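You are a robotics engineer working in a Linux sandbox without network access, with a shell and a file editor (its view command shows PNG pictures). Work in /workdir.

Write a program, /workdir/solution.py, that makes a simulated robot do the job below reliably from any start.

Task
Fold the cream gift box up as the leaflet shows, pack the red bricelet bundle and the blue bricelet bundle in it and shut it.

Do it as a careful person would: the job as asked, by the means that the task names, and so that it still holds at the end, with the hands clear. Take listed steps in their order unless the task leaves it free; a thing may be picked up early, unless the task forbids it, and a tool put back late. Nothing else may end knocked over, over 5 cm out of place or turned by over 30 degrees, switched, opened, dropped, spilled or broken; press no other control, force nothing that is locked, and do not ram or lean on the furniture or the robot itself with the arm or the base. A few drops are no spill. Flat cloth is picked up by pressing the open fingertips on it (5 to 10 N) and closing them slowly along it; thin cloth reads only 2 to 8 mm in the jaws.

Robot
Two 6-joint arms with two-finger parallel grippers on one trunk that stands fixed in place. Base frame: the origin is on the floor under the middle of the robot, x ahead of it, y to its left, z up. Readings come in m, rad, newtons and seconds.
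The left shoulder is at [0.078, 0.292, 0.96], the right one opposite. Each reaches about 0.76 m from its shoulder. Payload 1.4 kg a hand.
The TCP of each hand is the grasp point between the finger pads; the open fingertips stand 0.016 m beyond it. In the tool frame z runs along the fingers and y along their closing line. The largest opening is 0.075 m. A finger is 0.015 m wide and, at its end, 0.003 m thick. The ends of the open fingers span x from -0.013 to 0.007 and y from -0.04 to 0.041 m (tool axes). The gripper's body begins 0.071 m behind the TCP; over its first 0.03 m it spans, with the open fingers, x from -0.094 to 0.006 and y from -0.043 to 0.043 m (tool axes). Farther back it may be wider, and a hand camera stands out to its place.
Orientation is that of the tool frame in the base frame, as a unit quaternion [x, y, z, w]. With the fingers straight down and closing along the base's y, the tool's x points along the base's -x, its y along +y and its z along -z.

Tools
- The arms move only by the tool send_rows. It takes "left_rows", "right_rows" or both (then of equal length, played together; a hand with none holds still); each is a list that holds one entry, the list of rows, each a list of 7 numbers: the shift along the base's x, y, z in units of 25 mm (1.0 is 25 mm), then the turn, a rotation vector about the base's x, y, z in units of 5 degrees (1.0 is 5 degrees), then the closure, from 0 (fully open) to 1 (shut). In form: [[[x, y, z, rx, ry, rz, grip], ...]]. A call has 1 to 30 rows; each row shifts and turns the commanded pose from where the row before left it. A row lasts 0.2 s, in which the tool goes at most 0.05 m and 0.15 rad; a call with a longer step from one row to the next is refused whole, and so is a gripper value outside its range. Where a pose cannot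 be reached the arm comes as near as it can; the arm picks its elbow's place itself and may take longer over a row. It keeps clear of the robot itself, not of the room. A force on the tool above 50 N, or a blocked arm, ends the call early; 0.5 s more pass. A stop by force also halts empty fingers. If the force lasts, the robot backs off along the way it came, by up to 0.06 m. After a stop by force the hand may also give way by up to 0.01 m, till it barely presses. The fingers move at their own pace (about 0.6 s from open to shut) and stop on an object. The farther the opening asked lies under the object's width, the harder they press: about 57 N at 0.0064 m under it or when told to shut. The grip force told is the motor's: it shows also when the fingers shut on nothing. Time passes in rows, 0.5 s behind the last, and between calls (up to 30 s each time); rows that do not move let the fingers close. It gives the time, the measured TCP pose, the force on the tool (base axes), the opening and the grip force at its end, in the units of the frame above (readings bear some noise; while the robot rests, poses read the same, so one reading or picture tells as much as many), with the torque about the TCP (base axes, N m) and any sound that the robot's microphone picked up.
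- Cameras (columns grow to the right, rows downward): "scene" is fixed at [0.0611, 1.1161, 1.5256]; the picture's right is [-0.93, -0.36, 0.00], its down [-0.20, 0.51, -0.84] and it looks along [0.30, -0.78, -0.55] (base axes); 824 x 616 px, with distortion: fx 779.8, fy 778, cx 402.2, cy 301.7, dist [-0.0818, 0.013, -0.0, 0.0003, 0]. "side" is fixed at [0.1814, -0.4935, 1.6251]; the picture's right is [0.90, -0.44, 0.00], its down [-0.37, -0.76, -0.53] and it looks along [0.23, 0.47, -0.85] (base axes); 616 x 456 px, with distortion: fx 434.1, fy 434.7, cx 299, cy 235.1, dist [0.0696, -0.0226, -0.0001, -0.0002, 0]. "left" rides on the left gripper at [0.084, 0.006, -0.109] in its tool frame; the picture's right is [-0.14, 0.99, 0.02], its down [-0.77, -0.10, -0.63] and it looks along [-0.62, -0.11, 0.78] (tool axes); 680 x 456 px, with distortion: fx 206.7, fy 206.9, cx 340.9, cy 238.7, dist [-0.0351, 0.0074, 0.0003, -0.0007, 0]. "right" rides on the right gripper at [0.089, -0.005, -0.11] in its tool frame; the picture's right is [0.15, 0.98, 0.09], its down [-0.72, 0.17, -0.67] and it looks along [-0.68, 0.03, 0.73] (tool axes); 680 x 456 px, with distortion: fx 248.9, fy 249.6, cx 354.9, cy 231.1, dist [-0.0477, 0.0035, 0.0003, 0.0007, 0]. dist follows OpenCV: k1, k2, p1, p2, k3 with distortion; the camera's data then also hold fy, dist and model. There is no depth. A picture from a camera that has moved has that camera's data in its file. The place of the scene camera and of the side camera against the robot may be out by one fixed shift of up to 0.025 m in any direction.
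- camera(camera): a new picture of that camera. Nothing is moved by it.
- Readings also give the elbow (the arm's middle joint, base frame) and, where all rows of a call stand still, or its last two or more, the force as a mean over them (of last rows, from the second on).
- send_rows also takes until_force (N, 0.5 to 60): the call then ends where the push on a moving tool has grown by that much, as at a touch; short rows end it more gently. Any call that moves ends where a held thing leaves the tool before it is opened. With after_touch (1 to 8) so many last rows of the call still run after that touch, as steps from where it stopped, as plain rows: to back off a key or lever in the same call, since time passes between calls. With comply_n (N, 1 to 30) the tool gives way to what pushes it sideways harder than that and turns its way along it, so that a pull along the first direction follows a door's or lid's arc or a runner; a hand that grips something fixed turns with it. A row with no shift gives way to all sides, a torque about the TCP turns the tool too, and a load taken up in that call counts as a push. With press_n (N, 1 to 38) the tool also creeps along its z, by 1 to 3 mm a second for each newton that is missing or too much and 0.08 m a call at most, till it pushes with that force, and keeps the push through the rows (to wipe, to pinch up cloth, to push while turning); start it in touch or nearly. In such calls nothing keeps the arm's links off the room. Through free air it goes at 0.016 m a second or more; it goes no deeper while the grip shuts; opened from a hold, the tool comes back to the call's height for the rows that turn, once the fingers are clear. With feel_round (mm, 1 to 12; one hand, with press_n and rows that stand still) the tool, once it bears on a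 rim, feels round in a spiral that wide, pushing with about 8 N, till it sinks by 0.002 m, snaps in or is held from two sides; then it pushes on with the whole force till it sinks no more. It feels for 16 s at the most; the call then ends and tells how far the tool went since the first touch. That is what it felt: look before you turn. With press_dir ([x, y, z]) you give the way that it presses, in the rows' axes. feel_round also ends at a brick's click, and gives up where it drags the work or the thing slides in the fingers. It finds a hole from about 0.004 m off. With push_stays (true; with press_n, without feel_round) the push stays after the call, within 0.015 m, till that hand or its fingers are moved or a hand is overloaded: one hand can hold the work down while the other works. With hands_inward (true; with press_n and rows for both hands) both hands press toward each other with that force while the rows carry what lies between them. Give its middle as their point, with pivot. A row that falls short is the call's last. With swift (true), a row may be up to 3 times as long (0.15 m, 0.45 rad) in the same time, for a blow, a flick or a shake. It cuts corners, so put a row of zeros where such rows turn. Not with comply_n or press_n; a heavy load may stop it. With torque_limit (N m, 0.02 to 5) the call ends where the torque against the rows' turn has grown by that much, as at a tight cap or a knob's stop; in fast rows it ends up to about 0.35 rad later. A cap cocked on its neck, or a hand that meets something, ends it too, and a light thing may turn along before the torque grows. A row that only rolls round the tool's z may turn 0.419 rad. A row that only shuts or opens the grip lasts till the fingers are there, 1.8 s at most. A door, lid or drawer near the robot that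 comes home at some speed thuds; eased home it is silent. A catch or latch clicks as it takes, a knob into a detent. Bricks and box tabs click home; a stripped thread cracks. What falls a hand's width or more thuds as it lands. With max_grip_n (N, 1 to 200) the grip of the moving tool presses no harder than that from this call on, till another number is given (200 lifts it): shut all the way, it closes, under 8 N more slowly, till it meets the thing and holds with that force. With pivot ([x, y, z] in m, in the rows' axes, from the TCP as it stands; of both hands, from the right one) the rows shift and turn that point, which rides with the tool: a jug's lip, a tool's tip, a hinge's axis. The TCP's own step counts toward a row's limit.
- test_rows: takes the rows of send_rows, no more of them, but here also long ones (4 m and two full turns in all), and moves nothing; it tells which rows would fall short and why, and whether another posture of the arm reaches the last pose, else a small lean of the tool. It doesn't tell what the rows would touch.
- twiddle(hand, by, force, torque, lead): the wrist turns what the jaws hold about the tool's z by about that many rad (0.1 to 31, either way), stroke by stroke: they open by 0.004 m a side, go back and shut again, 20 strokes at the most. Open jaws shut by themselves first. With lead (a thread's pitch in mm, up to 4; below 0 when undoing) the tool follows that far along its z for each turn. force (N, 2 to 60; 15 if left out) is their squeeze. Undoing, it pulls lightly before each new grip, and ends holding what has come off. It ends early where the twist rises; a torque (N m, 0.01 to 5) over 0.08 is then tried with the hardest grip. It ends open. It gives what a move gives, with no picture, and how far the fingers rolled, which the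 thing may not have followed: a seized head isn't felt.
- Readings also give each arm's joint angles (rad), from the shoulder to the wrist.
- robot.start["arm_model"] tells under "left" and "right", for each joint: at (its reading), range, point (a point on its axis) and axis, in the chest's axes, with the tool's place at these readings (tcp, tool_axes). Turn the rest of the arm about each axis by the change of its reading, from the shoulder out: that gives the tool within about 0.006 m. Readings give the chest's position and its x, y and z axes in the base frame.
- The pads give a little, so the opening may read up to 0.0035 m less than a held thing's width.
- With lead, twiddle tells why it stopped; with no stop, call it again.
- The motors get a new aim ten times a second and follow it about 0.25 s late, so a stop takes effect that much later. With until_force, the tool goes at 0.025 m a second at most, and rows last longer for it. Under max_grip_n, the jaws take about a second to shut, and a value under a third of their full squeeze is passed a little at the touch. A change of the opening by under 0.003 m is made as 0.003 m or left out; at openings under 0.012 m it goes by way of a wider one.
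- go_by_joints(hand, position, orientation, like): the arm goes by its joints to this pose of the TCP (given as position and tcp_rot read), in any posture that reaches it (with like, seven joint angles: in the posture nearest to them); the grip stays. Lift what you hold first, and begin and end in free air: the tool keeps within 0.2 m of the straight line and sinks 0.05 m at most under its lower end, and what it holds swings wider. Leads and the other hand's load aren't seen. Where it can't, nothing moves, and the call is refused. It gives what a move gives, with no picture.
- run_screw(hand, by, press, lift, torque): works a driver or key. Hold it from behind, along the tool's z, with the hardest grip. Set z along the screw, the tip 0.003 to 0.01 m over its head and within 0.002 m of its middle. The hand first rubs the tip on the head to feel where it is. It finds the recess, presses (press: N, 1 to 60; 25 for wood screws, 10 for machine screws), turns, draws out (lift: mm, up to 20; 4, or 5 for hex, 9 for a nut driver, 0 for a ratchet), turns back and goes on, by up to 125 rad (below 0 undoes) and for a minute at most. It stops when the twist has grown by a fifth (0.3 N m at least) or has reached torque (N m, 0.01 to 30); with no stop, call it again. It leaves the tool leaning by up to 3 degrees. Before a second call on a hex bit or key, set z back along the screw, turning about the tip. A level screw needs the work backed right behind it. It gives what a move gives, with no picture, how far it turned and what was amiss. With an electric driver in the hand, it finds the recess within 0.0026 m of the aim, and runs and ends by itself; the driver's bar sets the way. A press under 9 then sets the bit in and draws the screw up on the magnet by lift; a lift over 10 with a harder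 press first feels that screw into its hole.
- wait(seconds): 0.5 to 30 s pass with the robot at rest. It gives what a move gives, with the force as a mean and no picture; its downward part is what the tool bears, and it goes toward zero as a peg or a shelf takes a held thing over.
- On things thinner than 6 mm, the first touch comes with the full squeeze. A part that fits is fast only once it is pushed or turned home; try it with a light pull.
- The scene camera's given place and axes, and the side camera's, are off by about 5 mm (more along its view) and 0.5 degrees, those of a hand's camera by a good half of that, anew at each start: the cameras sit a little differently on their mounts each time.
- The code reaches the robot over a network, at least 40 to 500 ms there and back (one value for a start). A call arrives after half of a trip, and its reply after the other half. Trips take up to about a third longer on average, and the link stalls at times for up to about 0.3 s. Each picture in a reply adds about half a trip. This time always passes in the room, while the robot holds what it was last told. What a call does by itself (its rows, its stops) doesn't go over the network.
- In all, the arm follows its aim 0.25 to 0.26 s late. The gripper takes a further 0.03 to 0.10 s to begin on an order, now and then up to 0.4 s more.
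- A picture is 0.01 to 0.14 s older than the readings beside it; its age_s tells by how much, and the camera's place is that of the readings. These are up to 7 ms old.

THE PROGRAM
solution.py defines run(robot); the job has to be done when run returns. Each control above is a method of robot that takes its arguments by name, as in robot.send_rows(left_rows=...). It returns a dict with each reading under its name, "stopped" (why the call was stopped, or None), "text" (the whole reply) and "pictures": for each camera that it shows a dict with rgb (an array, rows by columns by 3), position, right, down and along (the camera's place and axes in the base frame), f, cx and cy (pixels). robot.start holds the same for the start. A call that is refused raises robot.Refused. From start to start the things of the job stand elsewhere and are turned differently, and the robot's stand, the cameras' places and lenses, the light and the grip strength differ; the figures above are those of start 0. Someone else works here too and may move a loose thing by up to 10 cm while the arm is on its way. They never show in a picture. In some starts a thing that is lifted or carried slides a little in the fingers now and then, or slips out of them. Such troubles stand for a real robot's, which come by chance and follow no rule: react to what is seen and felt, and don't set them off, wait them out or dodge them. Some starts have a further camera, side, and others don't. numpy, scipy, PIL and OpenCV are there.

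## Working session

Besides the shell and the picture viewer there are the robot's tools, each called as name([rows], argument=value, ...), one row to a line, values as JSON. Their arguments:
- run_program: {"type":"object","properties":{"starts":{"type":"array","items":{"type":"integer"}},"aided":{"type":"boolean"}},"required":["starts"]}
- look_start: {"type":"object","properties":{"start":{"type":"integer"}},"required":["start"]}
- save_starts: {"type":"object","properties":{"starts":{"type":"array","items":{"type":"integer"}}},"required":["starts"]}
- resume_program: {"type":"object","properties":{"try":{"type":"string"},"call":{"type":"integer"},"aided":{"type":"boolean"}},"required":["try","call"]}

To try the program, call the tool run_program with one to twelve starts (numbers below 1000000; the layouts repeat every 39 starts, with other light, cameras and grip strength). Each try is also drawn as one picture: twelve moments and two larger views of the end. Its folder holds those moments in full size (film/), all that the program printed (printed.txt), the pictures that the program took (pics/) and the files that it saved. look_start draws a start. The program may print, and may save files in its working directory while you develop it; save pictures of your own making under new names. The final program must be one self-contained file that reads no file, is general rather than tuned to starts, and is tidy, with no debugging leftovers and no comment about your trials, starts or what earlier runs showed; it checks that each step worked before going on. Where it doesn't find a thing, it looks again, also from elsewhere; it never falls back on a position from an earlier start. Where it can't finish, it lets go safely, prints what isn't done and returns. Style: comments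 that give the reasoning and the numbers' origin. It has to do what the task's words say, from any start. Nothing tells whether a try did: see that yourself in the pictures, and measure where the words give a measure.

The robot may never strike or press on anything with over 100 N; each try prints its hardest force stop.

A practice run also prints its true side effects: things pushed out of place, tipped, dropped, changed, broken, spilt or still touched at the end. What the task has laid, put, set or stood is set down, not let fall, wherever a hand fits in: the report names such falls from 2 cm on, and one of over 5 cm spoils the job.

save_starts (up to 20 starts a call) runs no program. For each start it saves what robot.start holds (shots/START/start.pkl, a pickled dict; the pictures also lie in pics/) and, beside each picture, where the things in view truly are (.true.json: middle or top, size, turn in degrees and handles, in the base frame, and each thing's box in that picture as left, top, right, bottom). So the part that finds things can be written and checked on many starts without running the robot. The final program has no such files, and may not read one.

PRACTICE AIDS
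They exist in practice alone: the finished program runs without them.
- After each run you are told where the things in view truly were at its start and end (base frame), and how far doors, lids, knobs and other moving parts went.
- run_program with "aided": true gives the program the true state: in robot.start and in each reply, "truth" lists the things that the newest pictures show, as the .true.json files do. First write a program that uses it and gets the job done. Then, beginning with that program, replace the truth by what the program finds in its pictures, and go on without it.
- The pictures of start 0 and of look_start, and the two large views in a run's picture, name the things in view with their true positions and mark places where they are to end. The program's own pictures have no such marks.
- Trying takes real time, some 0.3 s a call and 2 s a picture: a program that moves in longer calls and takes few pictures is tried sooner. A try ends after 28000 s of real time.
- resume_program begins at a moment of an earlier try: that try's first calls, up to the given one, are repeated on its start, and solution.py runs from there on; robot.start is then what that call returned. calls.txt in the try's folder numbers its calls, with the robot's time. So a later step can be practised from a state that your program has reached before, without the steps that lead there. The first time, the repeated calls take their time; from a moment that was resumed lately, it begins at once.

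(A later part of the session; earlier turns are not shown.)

```bash
cd /workdir && cat src/h_job.py
```

```text
# --------------------------------------------------------------------------------------
# The job
# --------------------------------------------------------------------------------------

class Step(NamedTuple):
    name: str
    act: object       # makes the moves
    done: object      # tells, after a look, whether they worked
    creases: list     # the creases to measure in that look, with the angles they may have
    poses: list       # (role, tip, axes): the poses that are hardest to reach
    rests: list       # places that need the table under them
    room: np.ndarray  # places that have to be free of other things
    sure: object      # tells whether the creases' angles are better known by feel than by sight


class Planner:
    """Chooses where the box is to lie for each step: it is too long for any one place to do."""

    SHIFT_COST = 0.4   # sliding the box is worth it for this much less strain

    def __init__(self, bench, steps):
        self.bench, self.steps = bench, steps
        grid = np.array(list(product(span(0.28, 0.56, 0.01), span(-0.32, 0.14, 0.02), span(-30, 30, 5))))
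        self.centres = grid * [1, bench.box.way, 0] + UP * bench.table.height
        self.yaws = grid[:, 2]
        self.costs = [self.cost(step, self.centres, self.yaws) for step in steps]

    def placed(self, points, centres, yaws):
        return centres[..., None, :] + np.array(points) @ self.bench.box.axes_at(yaws).swapaxes(-1, -2)

    def cost(self, step, centres, yaws):
        box, table = self.bench.box, self.bench.table
        turns = box.axes_at(yaws)
        cost = 0.1 * (yaws / 30)**2 + (yaws / 28)**4
        for role, tip, axes in step.poses:
            cost += self.bench.hands[role].hand.strain(centres + turns @ tip, turns @ axes * [1, box.way, 1])
        inside = table.inside[map_cells(self.placed(step.rests, centres, yaws))].min(axis=1)
        free = table.free[map_cells(self.placed(step.room, centres, yaws))].min(axis=1)
        return cost + 4 * np.maximum(0, 1 - inside / 0.03)**2 + 10 * np.maximum(0, 1 - free / 0.02)**2

    def plan(self, first):
        """Centre and yaw for each step from `first` on; None for as long as the box may stay."""
        box = self.bench.box
        centres, yaws = np.vstack([self.centres, box.centre]), np.r_[self.yaws, box.yaw]
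        to_go = [np.zeros(len(yaws))]
        for step, cost in zip(self.steps[first:][::-1], self.costs[first:][::-1]):
            cost = np.r_[cost, self.cost(step, centres[-1:], yaws[-1:])]
            to_go.append(cost + np.minimum(to_go[-1], to_go[-1].min() + self.SHIFT_COST))
        choice, plan = -1, []
        for cost in to_go[:0:-1]:
            if cost[choice] > cost.min() + self.SHIFT_COST:
                choice = cost.argmin()
            plan.append((centres[choice], yaws[choice]))
        return plan


class Job(Bench):
    """The steps of the job, and the moving of box and bundles between them."""

    side_taken = 0  # the side of the tray that holds the first bundle

    def list_steps(self):
        """The leaflet's steps, with the packing put in before the lid is shut."""
        box, folds = self.box, Folds(self)
        flat = edge_stations(box.pattern.outline, 0.015)[0] @ box.pattern.outline
        flat = np.vstack([flat, box.pattern.outline])
        walled = flat.copy()
        tray = flat[:, 1] < folds.lid_start + 0.005
        walled[tray, 0] = np.clip(flat[tray, 0], -box.width / 2 - 0.02, box.width / 2 + 0.02)
        locked = np.maximum(walled, at(-1, -box.depth / 2 - 0.02))
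        middles = [NONE, at(0, folds.lid_start + 0.06)]
        steps = []

        def add(name, act, done, creases, poses, rests, room, sure=lambda: False):
            low = [tip for _, tip, _ in poses if tip[2] < 0.02]
            room = np.vstack([room, *rests, *low])
            steps.append(Step(name, act, done, creases, poses, middles + rests, room, sure))

        def felt(name, times=1):
            return lambda: folds.felt[name] >= times

        def stands(name, least):
            # Card on card is hard to see, so a fold that was felt twice counts as it is.
            return lambda: folds.felt[name] >= (1 if box.folds[name] >= least else 2)

        def add_panel(name, job, act, least, creases, room):
            add(name, act, stands(job.name, least), creases,
                [(job.role, job.start(), job.axes), (1 - job.role, job.held, job.holding)],
                [job.held, job.start()], room, felt(job.name, 2))

        at_rim, at_flap = (TRAY, folds.rim, astride(0)), (LID, at(0, folds.lid_end + box.height + 0.01), astride(45))
        # Each look takes in the panel before as well, as the hands may have knocked it back.
        creases = []
        for side, name in ((NEAR, "near"), (FAR, "far")):
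            job = folds.wall_job(side)
            creases = [{job.name: span(0, 110, 2)}, *creases[:1]] + [{(ear, side): span(-60, 30, 5)} for ear in EARS]
            add_panel(f"the {name} side wall up", job, partial(folds.side_wall, job), 84, creases, flat)
        for side, end in ((FAR, 1), (NEAR, 1), (NEAR, -1), (FAR, -1)):
            ear = "back ear" if end > 0 else "front ear", side
            add(f"a {ear[0]} in", partial(folds.ear, side, end), stands(ear, 78), [{ear: span(-60, 99, 3)}],
                [(TRAY, *folds.ear_pose(side, end, angle)) for angle in (10, 165)] + [(LID, *folds.ear_holder())],
                [], walled, felt(ear))
        wall, floor = folds.front_grips()
        front = [{"front": span(0, 72, 6), "rim": span(0, 72, 8)}, {"front": span(0, 72, 2)}, {"rim": span(0, 72, 3)}]
        # Both creases keep some 50 degrees; the pictures tell their sum better than each of them.
        add("the front wall up", folds.bend_front,
            lambda: folds.felt["rim"] and box.folds["front"] + box.folds["rim"] > 45, front,
            [(LID, *wall), (LID, *floor), (TRAY, folds.front.at(2 * box.height + 0.03, 0), astride(-45)),
             (TRAY, folds.front.at(1.7 * box.height, 90), astride(-5))], [wall[0]], walled)
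        add("the inner wall's tabs home", folds.lock_front, lambda: self.rig.clicks >= 2,
            [{("back ear", side): span(40, 100, 3)} for side in (NEAR, FAR)], [(LID, *floor), at_rim], [folds.rim],
            walled)
        lid = [{"back": span(0, 30, 3), "lid": span(-21, 21, 3)}, {"flap": span(0, 120, 2)}]
        add("the back wall up", folds.bend_back, felt("back"), lid,
            [at_rim, at_flap, (LID, at(0, box.depth / 2, box.height + box.depth), astride(45))], [folds.rim], locked)
        lid = lid + [{("wing", side): span(0, 110, 2)} for side in (NEAR, FAR)]
        for side, name in ((NEAR, "near"), (FAR, "far")):
            add(f"the lid's {name} wing up", partial(folds.start_wing, side), lambda s=side: s in folds.started, lid,
                [at_rim] + [(LID, *folds.wing_pose(side, *pose)) for pose in ((0, 1, -0.04), (0,), (75,))],
                [folds.rim], locked)
        for side, name in ((NEAR, "near"), (FAR, "far")):
            job = folds.wing_job(side)
            add_panel(f"the lid's {name} wing in", job, partial(folds.fold_over, job, 0.3), 90, lid, locked)
        add("the lid's flap in", folds.bend_flap, stands("flap", 40), lid,
            [at_rim, at_flap, (LID, *folds.flap_pose(1, 106))], [folds.rim], locked, felt("flap", 2))
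        # The filled box is to stand well in from the table's edge.
        tray = list(box.pattern.panels["floor"].corners)
        for colour in COLOURS:
            add(f"the {colour} bundle packed", partial(self.pack, colour), lambda c=colour: c not in self.bundles, [],
                [(role, at(0.03, 0, 0.06), stance(END[role], END[role] * 10)) for role in (TRAY, LID)], tray, locked)
        add("the lid shut", folds.shut, lambda: box.lid_angle > 175,
            [{"back": span(0, 90, 10), "lid": span(0, 96, 6)}, {"lid": span(0, 96, 1.5)}, {"flap": span(20, 90, 10)}],
            [at_rim, (LID, at(0, folds.lid_end + 0.02), astride(45)),
             (LID, at(0, 0, box.height + 0.07), astride(55)),
             (TRAY, at(0, -box.depth / 2, box.height + 0.1), astride(5))], tray, locked)
        return steps

    def grips(self, centre, yaw):
        """A place for each hand to press on while it slides the box to this pose."""
        box = self.box
        lid_start = box.depth / 2 + box.height
        places = [at(-0.015, 0.01), at(-0.015, lid_start + 0.06)]
        if max(box.folds.values()) < 5:
            places = [at(x, y) for x in (-0.05, 0, 0.05)
                      for y in span(-lid_start - 0.02, lid_start + box.depth, 0.04)]
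        places = np.array(places)
        track = np.array([box.to_base(places), places @ box.axes_at(yaw).T + centre])
        costs = [np.sum(own.hand.strain(track, self.sliding(own.hand))
                        + 20 * (self.table.inside[map_cells(track)] < 0.02), axis=0) for own in self.hands]
        # Side by side, 0.2 m apart, the hands have a good lever and are out of each other's way.
        apart = ((track[:, None, :, 1] - track[:, :, None, 1]) * box.way).min(axis=0)
        lever = norm(places[None] - places[:, None])
        cost = (costs[0][:, None] + costs[1][None] + (np.maximum(0, 0.12 - apart) / 0.05)**2
                + ((lever - 0.22) / 0.1)**2)
        return places[list(np.unravel_index(cost.argmin(), cost.shape))]

    @staticmethod
    def sliding(hand):
        return stance(hand.outward * 0.5 - AHEAD, hand.outward * 32 - AHEAD * 8)

    def next_stage(self, centre, yaw):
        """Poses for one slide toward a goal that keeps the box on the table and off other things."""
        box, table = self.box, self.table
        corners = box.footprint()
        middle = corners.mean(axis=0)
        here, goal = box.to_base(middle), centre + box.axes_at(yaw) @ middle
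        direct = here + (goal - here) * min(1, 0.16 / max(norm(goal - here), 1e-6))
        parts = np.linspace(0, 1, 7)
        best = np.inf, None
        for x, y, share in product(span(-0.08, 0.08, 0.02), span(-0.08, 0.08, 0.02), (1, 0.5, 0)):
            yaws = box.yaw + parts * share * np.clip(yaw - box.yaw, -35, 35)
            middles = here + np.outer(parts, direct + [x, y, 0] - here)
            track = middles[:, None] + (corners - middle) @ box.axes_at(yaws).swapaxes(1, 2)
            free = table.free[map_cells(track)]
            crowding = np.maximum(0, 0.012 - free).sum(axis=1)
            overhang = np.maximum(0, 0.04 - table.inside[map_cells(middles)])
            cost = (norm(middles[-1] - goal) + np.radians(abs(yaw - yaws[-1])) * 0.25
                    + 20 * (crowding.max() - crowding[0] + overhang.max() - overhang[0]))
            if cost < best[0]:
                best = cost, (middles - box.axes_at(yaws) @ middle, yaws, track.reshape(-1, 3))
        return best[1]

    def slide(self, centres, yaws):
        """Press two fingertips on the card and lead it through these poses."""
        box = self.box
        grips = dict(zip((own.hand for own in self.hands), self.grips(centres[-1], yaws[-1])))
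        tracks = {hand: centres + box.axes_at(yaws) @ grip for hand, grip in grips.items()}
        self.rig.deploy({hand: To(track[0] + UP * 0.015, self.sliding(hand), 0.0, over=track[0, 2] + HIGH,
                                  finger=NONE) for hand, track in tracks.items()})
        # The card rubs on the table with about 0.4 of the push.
        self.rig.move({hand: [To(track[0], rows=3), To(push=-UP * 5)]
                       + [To(place, push=unit(place - before) * 2 - UP * 5, rows=3)
                          for before, place in zip(track, track[1:])] for hand, track in tracks.items()})
        # The soft arms fall short by up to a centimetre: aim that much farther.
        for _ in range(3):
            self.rig.move({hand: [To(hand.aim + level(track[-1] - hand.tip), rows=2)] for hand, track in tracks.items()})
        box.centre, box.yaw = centres[-1], yaws[-1]
        self.rig.move({hand: [To(hand.tip, push=NONE, rows=3), To(hand.tip + UP * HIGH)] for hand in tracks})

    def lead(self, centres, yaws, sides):
        """Pinch one of these side walls and lead the box through these poses."""
        box = self.box
        turns = box.axes_at(yaws)
        hand, track, axes = min(
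            ((own.hand, centres + turns @ at(side * box.width / 2, 0, box.height - 0.015),
              turns @ stance(camera * Y, END[role] * lean) * [1, box.way, 1])
             for (role, own), side, camera, lean in product(enumerate(self.hands), sides, (1, -1), (0, 15))),
            key=lambda choice: choice[0].strain(*choice[1:]).max() + norm(choice[1] - choice[0].arm.shoulder).max())
        self.stand_back(but=hand)
        hand.move(To(track[0] + UP * 0.035, axes[0], 0.03, over=box.centre[2] + HIGH, finger=NONE), speed=0.18)
        hand.move(To(track[0]), To(jaws=0.0, rows=4), To(rows=1), speed=0.06)
        Folds.check_pinch(hand)
        hand.move(*map(To, track, axes), To(rows=1), speed=0.06)
        NOTE("led", (hand.tip - track[-1]) * 1000, hand.strain(track, axes).max())
        box.centre, box.yaw = centres[-1], yaws[-1]
        hand.move(To(jaws=0.025, rows=4), To(rows=1), To(track[-1] + UP * 0.05))

    def make_ready(self, planner, index):
        """Bring the box to where this step can be done, after moving bundles out of the way."""
        box = self.box
        for rounds in range(12):
            plan = planner.plan(index)
            rooms = [planner.placed(step.room, *pose) for step, pose in zip(planner.steps[index:], plan)]
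            centres, yaws, swept = self.next_stage(*plan[0])
            # The fingers slip a little in each slide; after many, near enough has to do.
            there = (norm(centres[-1] - box.centre) < 0.006 + 0.002 * rounds
                     and abs(yaws[-1] - box.yaw) < 2 + rounds / 2)
            needed = np.vstack([rooms[0], swept])
            if not any(self.put_aside(colour, needed, np.vstack(rooms)) for colour in self.bundles):
                if there:
                    return
                upright = [side for side in (NEAR, FAR) if box.folds["wall", side] > 80]
                if upright:
                    self.lead(centres, yaws, upright)
                else:
                    self.slide(centres, yaws)
            self.look()
        raise Setback("the box does not slide to where it is needed")

    @staticmethod
    def swings(bundle, goal):
        """The turns that would lay a bundle like its goal."""
        return wrapped(heading(goal.along) - heading(bundle.along), 180) + np.array([-180, 0, 180])

    def gripping(self, hand, bundle, goal):
        """Strain and axes of the best way to take a bundle across its band, and to lay it at its goal."""
        best = np.inf, None
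        ends = np.tile(goal.centre + np.outer([0, HIGH], UP), (3, 1, 1))
        for camera, lean, roll in product((1, -1), span(-28, 28, 7), (-5, 0, 5)):
            # A lean along the bundle leaves the pads flat on its sides; one across it does not.
            axes = stance(bundle.along * camera, bundle.along * lean + np.cross(UP, bundle.along) * roll)
            laying = hand.strain(ends, (yawed(self.swings(bundle, goal)) @ axes)[:, None]).max(axis=1).min()
            strain = max(hand.strain(bundle.centre[None], axes)[0], laying) + (lean / 45)**2 + abs(roll) / 20
            if strain < best[0]:
                best = strain, axes
        return best

    def nudge(self, hand, bundle, goal):
        """Push a bundle that lies too far out or too close in to a better place, and give that place."""
        home = unit(level(hand.arm.shoulder - bundle.centre))
        best = np.inf, None
        for turn, size in zip((0, 90, 180, 270), (BUNDLE_LENGTH, BUNDLE_WIDTH) * 2):
            way = yawed(turn) @ bundle.along
            stroke = bundle.centre + np.outer([-0.025 - size / 2, 0.075 - size / 2], way) + UP * 0.008
            moved = Bundle(bundle.centre + way * 0.075, bundle.along)
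            room = np.minimum(self.table.inside, self.table.free)[map_cells(moved.spine())].min()
            cost = 3 * self.gripping(hand, moved, goal)[0] + 20 * (room < 0.04)
            # With the camera to one side, neither it nor the gripper's body comes low in a lean.
            for camera, lean in product((1, -1), span(-30, 60, 10)):
                axes = stance(np.cross(UP, home) * camera, home * lean)
                strain = hand.strain(stroke, axes).max() + (lean / 70)**2
                if strain < 2.5 and cost + strain < best[0]:
                    best = cost + strain, (*stroke, way, axes, moved.centre)
        if not best[1]:
            raise Setback("the bundle is out of reach")
        first, last, way, axes, place = best[1]
        # From far off the bundle is not seen exactly: a finger that lands on it tries farther back.
        for back in (0, 0.015, 0.03):
            if not back or hand.tip[2] > first[2] + 0.006:
                hand.move(To(first - way * back + UP * 0.03, axes, 0.0, over=first[2] + 0.06, finger=NONE), speed=0.15)
                hand.move(To(first - way * back), speed=0.03)
                NOTE("rake", best[0], (hand.tip - first) * 1000)
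        hand.move(To(last), To(last - way * 0.02), To(last - way * 0.02 + UP * 0.07), speed=0.04)
        return place

    def pick(self, colour, goal):
        """Take a bundle gently, in a way that suits its goal. Gives the hand and the bundle as it lay."""
        place, seen = self.bundles[colour].centre, None
        for leeway in np.linspace(0.007, 0.012, 6):
            bundle = self.bundles[colour] = seen or self.look_at_bundle(colour, place)
            place, seen = bundle.centre, None
            hand = self.nearer_hand(place)
            self.stand_back(but=hand)
            strain, axes = self.gripping(hand, bundle, goal)
            if strain > 1.2 and not self.in_tray(place):
                place = self.nudge(hand, self.look_at_bundle(colour, place), goal)
                continue
            grip = place + UP * GRIP_HEIGHT
            hand.move(To(grip + UP * 0.07, axes, WIDE, over=grip[2] + HIGH, finger=NONE), To(rows=1), speed=0.15)
            # It may have been moved while the hand was on its way.
            seen = see_bundle(View(self.rig, hand.name), colour, place)
            NOTE("close", *([(seen.centre - place)[:2] * 1000] if seen else []))
            if not seen or norm(seen.centre - place) > leeway or abs(seen.along @ bundle.along) < cos(7):
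                continue
            hand.move(To(jaws=BUNDLE_WIDTH + 0.016 if self.in_tray(place) else WIDE), To(grip), speed=0.06)
            hand.move(To(jaws=0.0, rows=1), To(rows=8), max_grip_n=GRIP_FORCE)
            NOTE("grip", hand.opening * 1000)
            if self.holds(hand):
                return hand, Bundle(level(hand.tip) + UP * place[2], bundle.along)
            self.let_go(hand)
            seen = None
        raise Setback(f"the {colour} bundle could not be taken")

    @staticmethod
    def holds(hand):
        return abs(hand.opening - BUNDLE_WIDTH) < 0.008

    def let_go(self, hand):
        hand.move(To(jaws=BUNDLE_WIDTH + 0.008, rows=1), To(rows=3))
        hand.move(To(level(hand.aim) + UP * (self.table.height + HIGH)), speed=0.05, max_grip_n=200)

    def carry(self, colour, goal):
        """Take a bundle, carry it as low as the box allows, set it down at the goal and let go."""
        hand, bundle = self.pick(colour, goal)
        start, axes = hand.aim, hand.axes
        end = goal.centre + UP * GRIP_HEIGHT
        parts = np.linspace(0, 1, 21)
        path = start + np.outer(parts, end - start)
        strains = {swing: hand.strain(path, yawed(parts * swing) @ axes) for swing in self.swings(bundle, goal)}
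        swing = min(strains, key=lambda swing: abs(swing) / 1000 + strains[swing].max() + 3 * strains[swing][-1])
        # Each place on the way has to clear what is within the bundle's reach of it.
        edges = self.box.to_base(self.box.edges(self.box.frames(self.box.folds))[0][0])
        tops = np.where(norm(level(path[:, None] - edges)) < 0.11, edges[:, 2], self.table.height).max(axis=1)
        path[:, 2] = tops + 0.012 + GRIP_HEIGHT
        way = [To(place, yawed(part * swing) @ axes) for place, part in zip(path, parts)]
        try:
            hand.move(*way, To(rows=1), speed=0.07)
            hand.move(To(hand.aim + 0.8 * level(end - hand.tip)), To(rows=1))
            NOTE("above", hand.opening * 1000)
            hand.move(To(level(hand.aim) + UP * (end[2] - 0.002)), To(rows=1), speed=0.04)
            NOTE("down", hand.opening * 1000)
            if not self.holds(hand):
                raise Setback("the bundle has slipped out of the fingers")
            if hand.tip[2] > end[2] + BUNDLE_HEIGHT / 2:
                raise Setback("the bundle has caught on something")
        except Setback:
            if self.holds(hand):
                self.rig.relax()
                hand.move(To(start, axes, over=path[:, 2].max()), speed=0.05)
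            raise
        finally:
            self.bundles[colour] = Bundle(level(hand.tip) + UP * goal.centre[2], goal.along)
            self.let_go(hand)

    def put_aside(self, colour, needed, later):
        """Move a bundle clear of the places needed now and, if it can be, of those needed later.

        Tells whether it was moved.
        """
        def room_beside(places):
            blocked = covered([self.box.to_base(self.box.pattern.outline)])
            blocked[map_cells(places)] = True
            return clearance_map(cv2.morphologyEx(blocked.astype(np.uint8), cv2.MORPH_CLOSE, np.ones((61, 61)),
                                                  borderType=cv2.BORDER_CONSTANT, borderValue=0) > 0)

        def gap(bundle):
            return norm(level(needed[:, None] - bundle.spine())).min()

        bundle = self.bundles[colour]
        if gap(bundle) > 0.05:
            return False
        hand = self.nearer_hand(bundle.centre)
        others = [other.spine() for name, other in self.bundles.items() if name != colour]
        now = np.minimum.reduce([room_beside(np.vstack([needed, *others])), self.table.inside + 0.02, self.table.free])
        room = 4 * np.minimum(now, 0.065) + np.minimum(np.minimum(now, room_beside(later)), 0.09)
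        places = MAP[::3, ::3].reshape(-1, 3) + UP * self.table.height
        reach = norm(level(places - hand.arm.shoulder))
        places = places[(reach > 0.25) & (reach < 0.48) & (places[:, 0] > 0.27) & (places @ hand.outward > 0)]
        best = -np.inf, None
        for along in yawed(np.arange(0, 180, 15)) @ AHEAD:
            merit = (room[map_cells(Bundle(places, along).spine())].min(axis=1)
                     - 0.05 * norm(places - bundle.centre) + 0.003 * abs(along @ bundle.along))
            if merit.max() > best[0]:
                best = merit.max(), Bundle(places[merit.argmax()], along)
        if gap(best[1]) < gap(bundle) + 0.01:
            return False
        NOTE("aside", best[1].centre[:2] * 1000, gap(best[1]) * 1000)
        self.carry(colour, best[1])
        return True

    def in_tray(self, place):
        return np.all(np.abs(self.box.from_base(place)[:2]) < self.box.pattern.size[:2] / 2)

    def pack(self, colour):
        """Lay a bundle lengthwise in the tray, clear of the side wall where a wing is to go."""
        box = self.box
        hand = self.nearer_hand(self.bundles[colour].centre)
        side = -self.side_taken or (FAR if hand is self.hands[TRAY].hand else NEAR)
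        place = at(side * (0.25 * box.width - 0.007), 0.006, CARD)
        self.carry(colour, Bundle(box.to_base(place), box.axes @ Y))
        seen = self.bundles[colour] = self.look_at_bundle(colour, box.to_base(place))
        # Wings and flap can nudge a bundle by a centimetre; the picture is good to half of that.
        off = np.abs(box.from_base(seen.spine()) - place)
        NOTE("packed", (box.from_base(seen.centre) - place)[:2] * 1000, off[:, 0].max() * 1000)
        if off[:, 0].max() < 0.014 and off[1, 1] < 0.018:
            self.side_taken = side
            del self.bundles[colour]

    def attempt(self, name, action, tries):
        """Try an action till it tells that it has worked; after each failure, free the hands."""
        for again in range(tries):
            try:
                if action(again):
                    return True
                print(f"{name}: not yet as it should be")
            except (Setback, self.rig.robot.Refused) as trouble:
                print(f"{name}: {trouble}")
                # While there is packing to do, nothing stands higher than 0.1 m; then the lid does.
                self.rig.free_hands(self.table.height + 0.12 if self.bundles else 1.0)
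        return False

    def check(self, step):
        self.look(*[] if step.sure() else step.creases)
        return step.done()

    def do_step(self, planner, index, again):
        step = planner.steps[index]
        if again and self.check(step):
            return True
        self.make_ready(planner, index)
        step.act()
        return self.check(step)

    def work(self):
        """Do the steps in their order. Gives the names of those that are not done."""
        if not self.attempt("the survey", lambda again: self.survey(), 3):
            return ["all of the job, as the blank and the bundles were not found"]
        planner = Planner(self, self.list_steps())
        steps = planner.steps
        # A step may undo an earlier one, so the list is gone through from its top each time.
        for _ in range(2 * len(steps)):
            index = next(index for index, step in enumerate(steps) if not step.done())
            if not self.attempt(steps[index].name, partial(self.do_step, planner, index), 9):
                break
            if steps[-1].done():
                return []
        return [step.name for step in steps if not step.done()]


def run(robot):
    job = Job(robot)
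    undone = job.work()
    with suppress(Setback, robot.Refused):
        job.stand_back()
    print("Not done: " + "; ".join(undone) if undone else "The box is folded, packed and shut.")
```

```bash
cd /workdir && cat src/b_arm.py
```

```text
# --------------------------------------------------------------------------------------
# The arms
# --------------------------------------------------------------------------------------

# Sizes, joint ranges (rad) and the crook of the forearm (rad) are those of the arm model.
SHOULDER = np.array([0.06, 0.3, 0.96])
SHOULDER_PLATE = np.array([[-0.08, -0.45, 0.81], [0.18, 0.45, 0.91]])  # corners, 15 mm to spare
SHOULDER_LINK, UPPER_ARM, FOREARM, WRIST_LINK = 0.02, 0.264, 0.2522, 0.074
CROOK = 0.24
WRIST_TO_TCP = np.array([0.044, 0.0, 0.166])
CAMERA_ON_TOOL = np.array([0.09, 0.0, -0.115])
BODY_ON_TOOL = np.array([-0.04, 0.0, -0.08])
FINGERTIP = 0.016
WIDE = 0.075
GENTLE_STRIDE = 0.012  # a row this long changes a push by about 2 N
# How far the aim may lead the tool (m, rad); a tenth more, and the robot takes the arm for blocked.
MOST_LEAD = np.array([0.225, 0.62])
# 0.02 rad inside the stops; the elbow stays 0.18 rad short of straight, where it is singular.
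JOINT_MIN = np.array([-2.56, -1.515, CROOK + 0.18, -1.515, 0.055, -2.04])
JOINT_MAX = np.array([3.0, 2.04, 3.03, 1.515, 3.085, 2.04])
# Room that a pose should leave to these stops (rad), for pushes and for the arm's errors.
JOINT_ROOM = np.array([0.2, 0.2, 0.6, 0.3, 0.3, 0.25])
# Each joint is a spring (N m/rad) that trails its aim by its friction (rad), and its
# weight holds it a little to one side (rad). So a push is had by aiming beyond the place.
JOINT_SPRING = np.array([80.0, 80.0, 80.0, 10.0, 10.0, 10.0])
JOINT_FRICTION = np.array([0.005, 0.014, 0.012, 0.007, 0.007, 0.006])
JOINT_SAG = np.array([-0.001, 0.0, -0.007, 0.006, 0.0, -0.003])


class Arm:
    """Kinematics of one arm; `side` is +1 for the left one and -1 for the right one."""

    def __init__(self, side):
        self.shoulder = SHOULDER * [1, side, 1]
        self.sense = np.array([-side, 1, 1, 1, -side, -side])

    def joints(self, tcp, axes):
        """Joint angles (rad), elbow up, for one pose or a stack of poses."""
        x, z = axes[..., 0], axes[..., 2]
        wrist = tcp - axes @ WRIST_TO_TCP - self.shoulder
        out = unit(level(wrist))
        pitch = np.arctan2(dot(z, out), z[..., 2]) % (2 * np.pi)
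        far = norm(level(wrist)) - SHOULDER_LINK - WRIST_LINK * np.sin(pitch)
        high = wrist[..., 2] - WRIST_LINK * np.cos(pitch)
        cosine = (far**2 + high**2 - UPPER_ARM**2 - FOREARM**2) / (2 * UPPER_ARM * FOREARM)
        bend = np.arccos(np.clip(cosine, -1, 1))
        lift = np.arctan2(far, high) - np.arctan2(
            FOREARM * np.sin(bend), UPPER_ARM + FOREARM * np.cos(bend))
        unrolled = out * np.cos(pitch)[..., None] - UP * np.sin(pitch)[..., None]
        sense = self.sense[0]
        return np.stack([
            sense * np.arctan2(wrist[..., 1], wrist[..., 0]),
            lift,
            bend + CROOK,
            pitch - lift - bend - CROOK,
            np.pi / 2 - sense * np.arcsin(dot(z, np.cross(UP, out))),
            sense * np.arctan2(dot(np.cross(unrolled, x), z), dot(unrolled, x))], axis=-1)

    def chain(self, joints):
        """A point on each joint's axis, and the axis."""
        out = from_rotvec(UP * joints[0] * self.sense[0]) @ AHEAD
        across = np.cross(UP, out)
        pitch = joints[1:4].sum()
        upper, fore, wrist, unrolled = (
            out * np.sin(angle) + UP * np.cos(angle)
            for angle in (joints[1], joints[1] + joints[2] - CROOK, pitch, pitch + np.pi / 2))
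        along = wrist * np.sin(joints[4]) + across * np.cos(joints[4]) * self.sense[4]
        points = np.cumsum([self.shoulder, SHOULDER_LINK * out, UPPER_ARM * upper,
                            FOREARM * fore, WRIST_LINK * wrist, NONE], axis=0)
        return points, np.array([UP, across, across, across, unrolled, along]) * self.sense[:, None]

    def pose(self, joints):
        points, axes = self.chain(joints)
        z = axes[5] * self.sense[5]
        x = from_rotvec(axes[5] * joints[5]) @ axes[4] * self.sense[4]
        tool = np.column_stack([x, np.cross(z, x), z])
        return points[5] + tool @ WRIST_TO_TCP, tool

    def jacobian(self, joints, point):
        points, axes = self.chain(joints)
        return np.vstack([np.cross(axes, point - points).T, axes.T])


class To(NamedTuple):
    """A waypoint of a hand. What is left out stays as it is; To(rows=n) is a pause."""
    tip: np.ndarray = None      # place of the leading fingertip
    axes: np.ndarray = None     # tool axes
    jaws: float = None          # opening
    push: np.ndarray = None     # force that the tip is to exert
    twist: np.ndarray = None    # torque that the hand is to exert
    rows: int = 0               # rows of 0.2 s to take; 0 leaves it to the speed
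    over: float = None          # go up to this height, across, and down, instead of straight
    finger: np.ndarray = None   # from now on the tip on this side leads; NONE: the middle


class Pose(NamedTuple):
    """What a hand is told, as the robot reckons it."""
    tcp: np.ndarray
    axes: np.ndarray
    jaws: float


class Hand:
    """One hand, steered by the true place of a fingertip and the force it is to exert."""

    def __init__(self, rig, name, side):
        self.rig, self.name, self.arm = rig, name, Arm(side)
        self.outward = LEFT * side
        self.flaws = np.zeros(12)   # errors of the joints' zeros, of the arm's place and turn
        self.mount = np.zeros(6)    # shift and turn of the camera on its bracket
        self.finger = 0             # the leading tip: -1 or +1 along the tool's y, 0 between
        self.jaws = self.opening
        self.sent = self.take_stock()  # the pose that the robot aims at

    def take_stock(self):
        """Mean the hand to be where it is, without any push. Gives that pose."""
        self.tcp, self.axes = self.corrected(*self.reading())
        self.push = self.twist = NONE
        self.joints, self.trailing = self.arm.joints(*self.reading()), np.zeros(6)
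        return Pose(*self.reading(), self.jaws)

    def reading(self):
        reply = self.rig.reply
        return (np.array(reply[self.name + "_position"], float),
                Rotation.from_quat(reply[self.name + "_tcp_rot"]).as_matrix())

    def error(self, tcp, axes):
        error = self.arm.jacobian(self.arm.joints(tcp, axes), tcp) @ self.flaws[:6] + self.flaws[6:]
        return error[:3], from_rotvec(error[3:])

    def corrected(self, tcp, axes):
        shift, turn = self.error(tcp, axes)
        return tcp + shift, turn @ axes

    def uncorrected(self, tcp, axes):
        guess = tcp, axes
        for _ in range(2):
            shift, turn = self.error(*guess)
            guess = tcp - shift, turn.T @ axes
        return guess

    def lead(self, jaws):
        """The leading fingertip in the tool frame."""
        return np.array([0.0, self.finger * jaws / 2, FINGERTIP])

    @property
    def tip(self):
        """Where the leading fingertip has got to."""
        tcp, axes = self.corrected(*self.reading())
        return tcp + axes @ self.lead(self.jaws)

    @property
    def aim(self):
        """Where the leading fingertip was last sent."""
        return self.tcp + self.axes @ self.lead(self.jaws)

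    @property
    def opening(self):
        return self.rig.reply[self.name + "_gripper_width"]

    def command(self, tip, axes, jaws, push, twist):
        """The pose to ask of the robot so that the tip comes to this place with this push."""
        lead = self.lead(jaws)
        self.tcp, self.axes, self.jaws = tip - axes @ lead, axes, jaws
        self.push, self.twist = push, twist
        tcp, axes = self.uncorrected(self.tcp, axes)
        tip = tcp + axes @ lead
        # High up or far out, wrist or elbow near their stops: lean toward the shoulder instead.
        for _ in range(40):
            joints = self.arm.joints(tip - axes @ lead, axes)
            excess = max(joints[3] - JOINT_MAX[3] + 0.025, JOINT_MIN[2] + 0.08 - joints[2])
            if excess < 0.002:
                break
            axes = from_rotvec(-self.arm.chain(joints)[1][1] * min(0.4 * excess, 0.03)) @ axes
        # Friction changes sides within 0.012 rad of a joint's turning back.
        self.trailing = np.clip(self.trailing + (joints - self.joints) / 0.006, -1, 1)
        self.joints = joints
        jacobian = self.arm.jacobian(joints, tip)
        winding = jacobian.T @ np.r_[push, twist] / JOINT_SPRING
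        winding /= max(1, *norm((jacobian @ winding).reshape(2, 3)) / MOST_LEAD)
        aims = joints + JOINT_FRICTION * self.trailing + JOINT_SAG + winding
        return Pose(*self.arm.pose(np.clip(aims, JOINT_MIN, JOINT_MAX)), jaws)

    def track(self, way, speed):
        """The pose for each row along these waypoints."""
        poses = []
        for point in way:
            if point.finger is not None:
                axes = self.axes if point.axes is None else point.axes
                self.finger = np.sign(axes[:, 1] @ point.finger)
            if point.over is not None:
                poses += self.track(self.detour(point), speed)
                continue
            start = To(self.aim, self.axes, self.jaws, self.push, self.twist)
            goal = To(*(old if new is None else new for old, new in zip(start, point)))
            shift, turn = goal.tip - start.tip, to_rotvec(goal.axes @ start.axes.T)
            # A push grows by 2 N a row at most, so that the soft arm does not overshoot.
            rows = point.rows or int(np.ceil(max(
                1, norm(shift) / (0.2 * speed), norm(turn) / min(0.12, 2 * speed),
                norm(goal.push - start.push) / 2)))
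            for part in np.arange(1, rows + 1) / rows:
                blend = [old + (new - old) * part for old, new in zip(start[2:5], goal[2:5])]
                poses.append(self.command(start.tip + shift * part, from_rotvec(turn * part) @ start.axes, *blend))
        return poses

    def detour(self, goal):
        here = level(self.aim) + UP * max(goal.over, self.aim[2])
        there = level(goal.tip) + UP * max(goal.over, goal.tip[2])
        way = [To(here, push=NONE, twist=NONE)]
        # The shorter way round may lead through the wrist's stop: go by the middle of its range.
        if abs(self.arm.joints(there, goal.axes)[5] - self.joints[5]) > 2.2:
            middle = (here + there) / 2
            way.append(To(middle, stance(self.arm.shoulder - middle)))
        return way + [To(there, goal.axes, goal.jaws), To(goal.tip)]

    def move(self, *way, **options):
        self.rig.move({self: way}, **options)

    def strain(self, tips, axes):
        """For a stack of poses: 0 where the arm has room to spare, over 1 where it has none."""
        tcp = tips - axes[..., 2] * FINGERTIP
        middle = np.unravel_index(norm(level(tcp) - AHEAD * 0.35 - self.outward * 0.15).argmin(),
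                                  tcp.shape[:-1])
        axes = np.broadcast_to(axes, tcp.shape + (3,))
        shift, turn = self.error(tcp[middle], axes[middle])
        tcp, axes = tcp - shift, turn.T @ axes
        joints = self.arm.joints(tcp, axes)
        room = np.minimum(joints - JOINT_MIN, JOINT_MAX - joints)
        wrist, *parts = (tcp + axes @ part for part in (-WRIST_TO_TCP, BODY_ON_TOOL, CAMERA_ON_TOOL,
                                                        (BODY_ON_TOOL + CAMERA_ON_TOOL) / 2))
        body, camera, bracket = (norm(level(part - np.clip(part, *SHOULDER_PLATE))) for part in parts)
        cramped = np.maximum(0, 1 - np.min([body - 0.055, camera - 0.02, bracket - 0.02], axis=0) / 0.04)
        # Once the elbow is straight, only the wrist's distance tells how far out of reach it is.
        stretched = np.maximum(0, norm(level(wrist - self.arm.shoulder)) - 0.5) * (room[..., 2] < 0) / 0.03
        return np.sum(np.maximum(0, 1 - room / JOINT_ROOM)**2, axis=-1) + cramped**2 + stretched

    def balls(self):
        """Centres and radii of balls that cover the arm, to tell what it hides in a picture."""
        tcp, axes = self.corrected(*self.reading())
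        links = self.arm.chain(self.arm.joints(tcp, axes))[0]
        half = self.opening / 2
        rods = [([0, s * (half + 0.002), 0.012], [-0.012, s * (half + 0.013), -0.05], 0.007, 0.02)
                for s in (-1, 1)]                                               # fingers
        rods += [([-0.04, -0.03, -0.08], [-0.04, 0.03, -0.08], 0.042, 0.042),   # their slide
                 ([-0.044, 0, -0.09], [-0.044, 0, -0.2], 0.05, 0.05),           # motor and wrist
                 ([0, 0, -0.12], CAMERA_ON_TOOL, 0.014, 0.024)]                 # camera
        rods = [(tcp + axes @ a, tcp + axes @ b, *radii) for a, b, *radii in rods]
        rods += [(a, b, 0.06, 0.06) for a, b in zip(links[1:4], links[2:5])]
        return np.vstack([np.linspace(np.r_[a, ra], np.r_[b, rb], 8) for a, b, ra, rb in rods])


class Rig:
    """Both hands and the link to the robot."""

    def __init__(self, robot):
        self.robot, self.reply = robot, robot.start
        self.hands = [Hand(self, "left", 1), Hand(self, "right", -1)]
        self.fixed_cameras = {}  # true place and axes of those that have been gauged
        self.clicks = 0
        self.in_step = True      # whether the robot aims exactly where the hands think it does

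    def move(self, ways, speed=0.1, **options):
        """Lead one hand or both, together, along their waypoints."""
        tracks = {hand: hand.track(way, speed) for hand, way in ways.items()}
        self.play([{hand: track[min(row, len(track) - 1)] for hand, track in tracks.items()}
                   for row in range(max(map(len, tracks.values())))], **options)

    def deploy(self, goals):
        """Send each hand to a waypoint; the one that goes farther outward first, to make room."""
        for hand in sorted(goals, key=lambda hand: (hand.aim - goals[hand].tip) @ hand.outward):
            hand.move(goals[hand], speed=0.18)

    def play(self, goals, stride=0.048, patience=2, **options):
        """Send rows through these poses. A row is at most `stride` long, and three times that in rad."""
        while goals:
            rows, passed = {hand: [] for hand in goals[0]}, []
            while goals and len(passed) < 30:
                steps = {hand: (pose.tcp - hand.sent.tcp, to_rotvec(pose.axes @ hand.sent.axes.T))
                         for hand, pose in goals[0].items()}
                part = stride / max(stride, *(max(norm(shift), norm(turn) / 3) for shift, turn in steps.values()))
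                for hand, (shift, turn) in steps.items():
                    hand.sent = Pose(hand.sent.tcp + part * shift, from_rotvec(part * turn) @ hand.sent.axes,
                                     goals[0][hand].jaws)
                    rows[hand].append(np.r_[part * shift / 0.025, part * np.degrees(turn) / 5,
                                            np.clip(1 - hand.sent.jaws / WIDE, 0, 1)].tolist())
                passed.append({hand: hand.sent for hand in steps})
                goals = goals[1:] if part == 1 else goals
            before = {hand: hand.reading() for hand in self.hands}
            self.reply = self.robot.send_rows(**{hand.name + "_rows": [own] for hand, own in rows.items()}, **options)
            self.clicks += str(self.reply.get("heard")).count("click")
            trouble = self.reply["stopped"] or "".join(re.findall(r".*short by.*", self.reply["text"]))
            if not trouble:
                continue
            row = min(map(int, re.findall(r"row (\d+)", trouble)), default=len(passed))
            meant = {hand: passed[row - 1].get(hand, hand.sent) for hand in self.hands}
            self.in_step = False
            for hand in self.hands:
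                # A stop puts both aims where the hands then are, and a hand that pressed springs back.
                stopped_at = before[hand] if norm(hand.push) > 17 else hand.reading()
                hand.sent = Pose(*stopped_at, hand.jaws) if self.reply["stopped"] else meant[hand]
            # The robot may take a push that is meant for a blocked arm, and card that gives
            # way between the jaws for a dropped load. Then the move goes on.
            if not (patience and re.search("blocked|left the tool", trouble)
                    and any(norm(hand.push) > 3 for hand in rows)):
                raise Setback(trouble)
            patience -= 1
            NOTE("fix", "resume")
            self.play([meant], GENTLE_STRIDE, patience)
            goals = passed[row:] + goals

    def relax(self):
        """Take off all pushes where the tips have got to."""
        self.play([{hand: hand.take_stock() for hand in self.hands}], GENTLE_STRIDE)

    def free_hands(self, height):
        """Let go and rise. The jaws open fully first, since springy card would cling to them."""
        with suppress(Setback, self.robot.Refused):
            self.relax()
            self.move({hand: [To(jaws=WIDE if hand.opening > 0.001 else 0.0, rows=5), To(rows=3)]
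                       for hand in self.hands})
        # Hands that are too close to each other to rise have to part as well.
        for apart in (0, 0.03, 0.05):
            with suppress(Setback, self.robot.Refused):
                self.move({hand: [To(level(hand.aim) + hand.outward * apart + UP * max(height, hand.aim[2]), rows=12)]
                           for hand in self.hands}, max_grip_n=200)
                return self.regain_step()

    def regain_step(self):
        """In free air: make sure of the robot's aims again. A move by joints sets them anew."""
        for hand in self.hands:
            if not self.in_step or norm(hand.tip - hand.aim) > 0.008:
                NOTE("fix", "step", norm(hand.tip - hand.aim) * 1000)
                tcp, axes = hand.reading()
                self.reply = self.robot.go_by_joints(
                    hand=hand.name, position=(tcp + hand.outward * 0.02).tolist(),
                    orientation=Rotation.from_matrix(axes).as_quat().tolist(),
                    like=self.reply[hand.name + "_joint angles"])
                hand.sent = hand.take_stock()
        self.in_step = True
```

```bash
cd /workdir && sed -n '/== 6/,$p' runs/112_start32/trace.txt | cut -c1-200 | head -50; echo; cat tmp/lv2.py
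```

```text
== 6 the front wall up #283
#287 led 1,1,2 0 |  | d100,229,-1 | 23,230,33 -84,721,207
#298 moved 0,0 |  | d0,0,-0 | -84,-521,171 -188,487,209
#298 look q0.40 485,-67,0 |  | d0,0,-0
#301 tilt 2 |  | d-3,-3,-0 t4 | -6,-213,12 -76,12,44
#306 up  | front=90 rim=7 inner=6 | d-3,2,-0 | -6,-84,83 -3,47,-4
#311 over  | front=47 rim=17 inner=-1 | d-2,2,-0 | -12,-41,36 -3,47,-4
#323 moved 0,0 | front=42 | d1,-1,0 | -82,-526,170 -189,481,210
#323 look q0.43 482,-64,-1 front~40 rim~18 |  | d1,-1,0
== 7 the inner wall's tabs home #323
#327 up  | front=23 | d0,-1,0 | -10,-85,42 -4,44,-4
#333 shut 37.1 |  | d0,-1,0 | -7,-89,32 -4,44,-4
#334 over 37.1 |  | d0,-1,0 | -9,-82,28 -4,44,-4
#335 sink 3 30.9 |  | d0,-1,0 | -11,-86,20 -4,44,-4
#336 sink 3 25 |  | d0,-1,0 | -10,-86,12 -4,44,-4
#337 tuck 14 | nFE=90 | d0,-1,0 | -10,-86,10 -4,44,-4
#339 rock 0 | nFE=86 | d0,-1,0 | -6,-88,11 -4,44,-4
  >> the inner wall's tabs home: the jaws closed to 0.0 mm
#352 moved 1,0 |  | d0,-1,1 | -75,-527,171 -194,479,212
#352 look q0.37 482,-63,-1 nBE~94 fBE~100 |  | d0,-1,1
#356 up  |  | d0,-1,1 | -10,-84,42 -4,42,-4
#362 shut 36.3 |  | d0,-1,1 | -7,-86,40 -4,42,-4
#363 over 36.3 |  | d0,-1,1 | -8,-82,30 -4,42,-4
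#364 sink 3 33.3 |  | d0,-1,1 | -10,-84,20 -4,42,-4
#365 sink 3 24.3 |  | d0,-1,1 | -11,-87,12 -4,42,-4
#366 tuck 14.3 |  | d0,-1,1 | -11,-87,9 -4,42,-4
#368 rock 0 |  | d0,-2,1 | -6,-89,13 -4,42,-4
  >> the inner wall's tabs home: the jaws closed to 0.0 mm
#381 moved 0,-1 |  | d0,1,-0 | -74,-524,173 -193,481,210
#381 look q0.37 482,-65,-1 nBE~94 fBE~97 |  | d0,1,-0
#385 up  |  | d0,0,-0 | -10,-86,43 -5,42,-4
#391 shut 35.9 |  | d0,0,-0 | -10,-91,28 -5,42,-4
#392 over 35.9 |  | d0,0,-0 | -10,-83,30 -5,42,-4
#393 sink 3 32.9 |  | d0,0,-0 | -11,-85,22 -5,41,-4
#394 sink 3 25 |  | d0,0,-0 | -12,-86,13 -5,41,-4
#395 tuck 13.9 |  | d0,0,-0 | -12,-87,10 -5,41,-4
#397 rock 0 | nFE=83 | d0,0,-0 | -6,-89,14 -5,41,-4
  >> the inner wall's tabs home: the jaws closed to 0.0 mm
#410 moved 0,0 |  | d0,-2,-0 | -76,-528,171 -196,476,210
#410 look q0.37 482,-64,-1 nBE~94 fBE~97 |  | d0,-2,-0
#414 up  | rim=14 | d0,-2,-0 | -10,-86,44 -4,42,-3
#420 shut 37.2 |  | d0,-2,-0 | -9,-90,33 -4,42,-3
#421 over 37.2 |  | d0,-2,-0 | -11,-83,30 -4,42,-3
#422 sink 3 31.2 |  | d0,-2,-0 | -13,-86,21 -4,42,-3
#423 sink 3 25.2 |  | d0,-2,-0 | -12,-87,13 -4,42,-3
#424 tuck 13.3 |  | d0,-2,-0 | -12,-89,11 -4,42,-3
#426 rock 0 |  | d0,-2,-0 | -8,-89,14 -4,42,-3
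  >> the inner wall's tabs home: the jaws closed to 0.0 mm
#439 moved 0,0 |  | d0,-2,0 | -73,-527,173 -197,477,209
#439 look q0.37 482,-64,-2 nBE~94 fBE~100 |  | d0,-2,0

# per-call log in the TRUE start box frame: python3 tmp/lv2.py run a b
import sys,pickle,glob
exec(open('/workdir/tmp/off.py').read())
run=sys.argv[1]; a,b=int(sys.argv[2]),int(sys.argv[3])
L=pickle.load(open(f'/workdir/runs/{run}/log.pkl','rb'))
S=sorted((pickle.load(open(f,'rb')) for f in glob.glob(f'/workdir/runs/{run}/state*.pkl')),key=lambda d:d['n']); d=S[0]
n0=d['n'] if L[0][2]['time']>1 else 0
class R: start=L[0][2]
rig=Rig(R)
for h,x in zip(rig.hands,d['hands']): vars(h).update(x)
g=d['g']; mine=lambda p:g[0]+yawed(g[1])@(np.array(p)-g[2]); way=d['box']['way']; T={}; last={}; ref=None
I=lambda v:','.join(str(int(round(x))) for x in np.ravel(v))
for i,(name,kw,r) in enumerate(L):
    n=i+n0
    for t in r.get('truth',[]):
        if 'cream gift box' in t['name']: T[t['name'][15:] or 'box']=t
    if not a<=n<=b or name=='camera': continue
    rig.reply=r; c=mine([*T['box']['centre'][:2],g[2][2]]); y=wrapped(T['box']['yaw']+g[1],180); A=yawed(y)*[1,way,1]
    if ref is None: ref=c,y,A
    s=f"#{n} t{r['time']:.0f} box {I((c-ref[0])[:2]@ref[2][:2,:2]*1000)},{y-ref[1]:.0f}"+(f" t{T['box']['tilt']}" if T['box']['tilt'] else '')
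    for h in rig.hands[::-way]:
        tcp,ax=h.corrected(*h.reading()); w=h.opening
        s+=f" |{h.name[0]} "+' '.join(I((tcp+ax@[0,f*w/2,FINGERTIP]-c)@A*1000) for f in((-1,1) if w>.012 else (0,)))+f" w{w*1000:.0f} F{I(np.array(r[h.name+'_wrist_force'])@A)}"
    f={k:t['now'] for k,t in T.items() if 'now' in t and abs(t['now']-last.get(k,0))>1.5}; last.update(f)
    print(s,'|',' '.join(f"{''.join(w[0] for w in k.split())}={v:.0f}" for k,v in f.items()),r.get('stopped') or '')
```

```bash
cd /workdir && sed -n '/== 6/,$p' runs/112_start14/trace.txt | cut -c1-200 | head -45
```

```text
== 6 the front wall up #308
#312 led 0,-1,3 0 | back=-0 | d111,157,0 t1 | 23,153,40 -78,644,212
#316 fix step 11 |  | d2,5,1 | -22,-94,150 -25,201,143
#324 moved 0,0 |  | d0,3,1 | -197,-357,219 -133,606,173
#324 look q0.38 496,-66,0 |  | d0,3,1
#327 tilt 2.1 |  | d1,3,-0 t3 | -10,-226,15 -83,15,49
#332 up  | front=84 rim=8 inner=7 | d2,6,-0 | -4,-83,101 -4,44,-6
#341 over  | rim=92 inner=11 | d2,7,-0 | -7,-44,42 -4,44,-6
#350 look q0.44 496,-64,0 front~50 rim~48 | front=48 rim=48 inner=1 nFE=91 fFE=91 | d2,5,0
== 7 the inner wall's tabs home #350
#354 up  | front=85 | d2,4,0 | -7,-90,52 -4,40,-6
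#359 shut 40.8 | rim=55 | d2,4,0 | -8,-87,53 -4,40,-6
#360 over 41.1 | front=88 rim=85 inner=5 | d2,4,0 | -7,-79,49 -4,40,-6
#368 sink 24 34.8 | front=90 rim=98 | d2,4,0 | -9,-78,38 -4,40,-6
  >> the inner wall's tabs home: the inner wall does not go down
#371 fix step 9.83 | front=51 rim=57 inner=1 | d2,25,0 | -6,-84,129 -1,49,117
#372 fix step 10.2 |  | d2,25,0 | -7,-82,129 -3,68,111
#383 moved 0,0 |  | d0,3,1 | -194,-382,220 -148,580,178
#383 look q0.42 498,-42,-1 nBE~88 fBE~91 |  | d0,3,1
#387 up  | front=88 | d0,3,1 | -10,-89,51 -7,39,-5
#392 shut 40.6 | front=84 rim=62 | d0,3,1 | -9,-88,53 -7,39,-5
#393 over 40.9 | rim=88 inner=4 | d0,3,1 | -8,-81,49 -7,39,-5
#401 sink 24 37.7 | front=87 rim=98 | d0,3,1 | -10,-81,39 -7,39,-5
  >> the inner wall's tabs home: the inner wall does not go down
#404 fix step 8.51 | front=51 rim=58 inner=1 | d0,32,-0 | -8,-82,129 -3,43,126
#412 look q0.42 498,-14,-2 nBE~85 fBE~88 |  | d0,4,0
#416 led 2,0,7 0 |  | d-2,-38,2 | -89,-48,44 -210,429,219
#424 look q0.40 495,-56,0 | nW=86 | d0,4,1
#428 up  | front=84 | d1,4,1 | -8,-88,54 -5,41,-5
#433 shut 40.5 | rim=64 | d1,4,1 | -9,-87,53 -5,41,-5
#434 over 40.6 | rim=86 inner=4 | d1,4,1 | -9,-81,49 -5,41,-5
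#442 sink 24 37.5 | front=87 rim=98 nW=91 | d1,4,1 | -11,-81,39 -5,41,-5
  >> the inner wall's tabs home: the inner wall does not go down
#445 fix step 9.41 | front=51 rim=58 inner=1 | d2,31,-0 | -9,-83,129 0,44,127
#453 look q0.42 497,-28,0 nBE~88 fBE~88 |  | d-1,3,-0
#457 up  | front=87 | d-1,3,-0 | -7,-87,54 -5,40,-5
#462 shut 42.1 | rim=64 | d-1,3,-0 | -9,-87,53 -5,40,-6
#463 over 42.4 | rim=87 inner=4 | d-1,3,-0 | -6,-81,49 -5,40,-6
#471 sink 24 36.3 | front=89 rim=98 | d-1,3,-0 | -9,-79,39 -5,40,-6
  >> the inner wall's tabs home: the inner wall does not go down
#474 fix step 11 | front=52 rim=58 inner=2 | d0,32,-0 | -7,-81,128 0,45,128
#475 fix step 8.26 |  | d0,32,-0 | -8,-111,128 -5,74,126
#479 fix step 8.25 |  | d0,32,-0 | -27,-91,146 -25,204,147
#484 look q0.42 496,2,-1 nBE~88 fBE~88 |  | d1,2,1
#488 led 1,0,5 0 |  | d-2,-58,2 | -88,-63,41 -203,417,218
```

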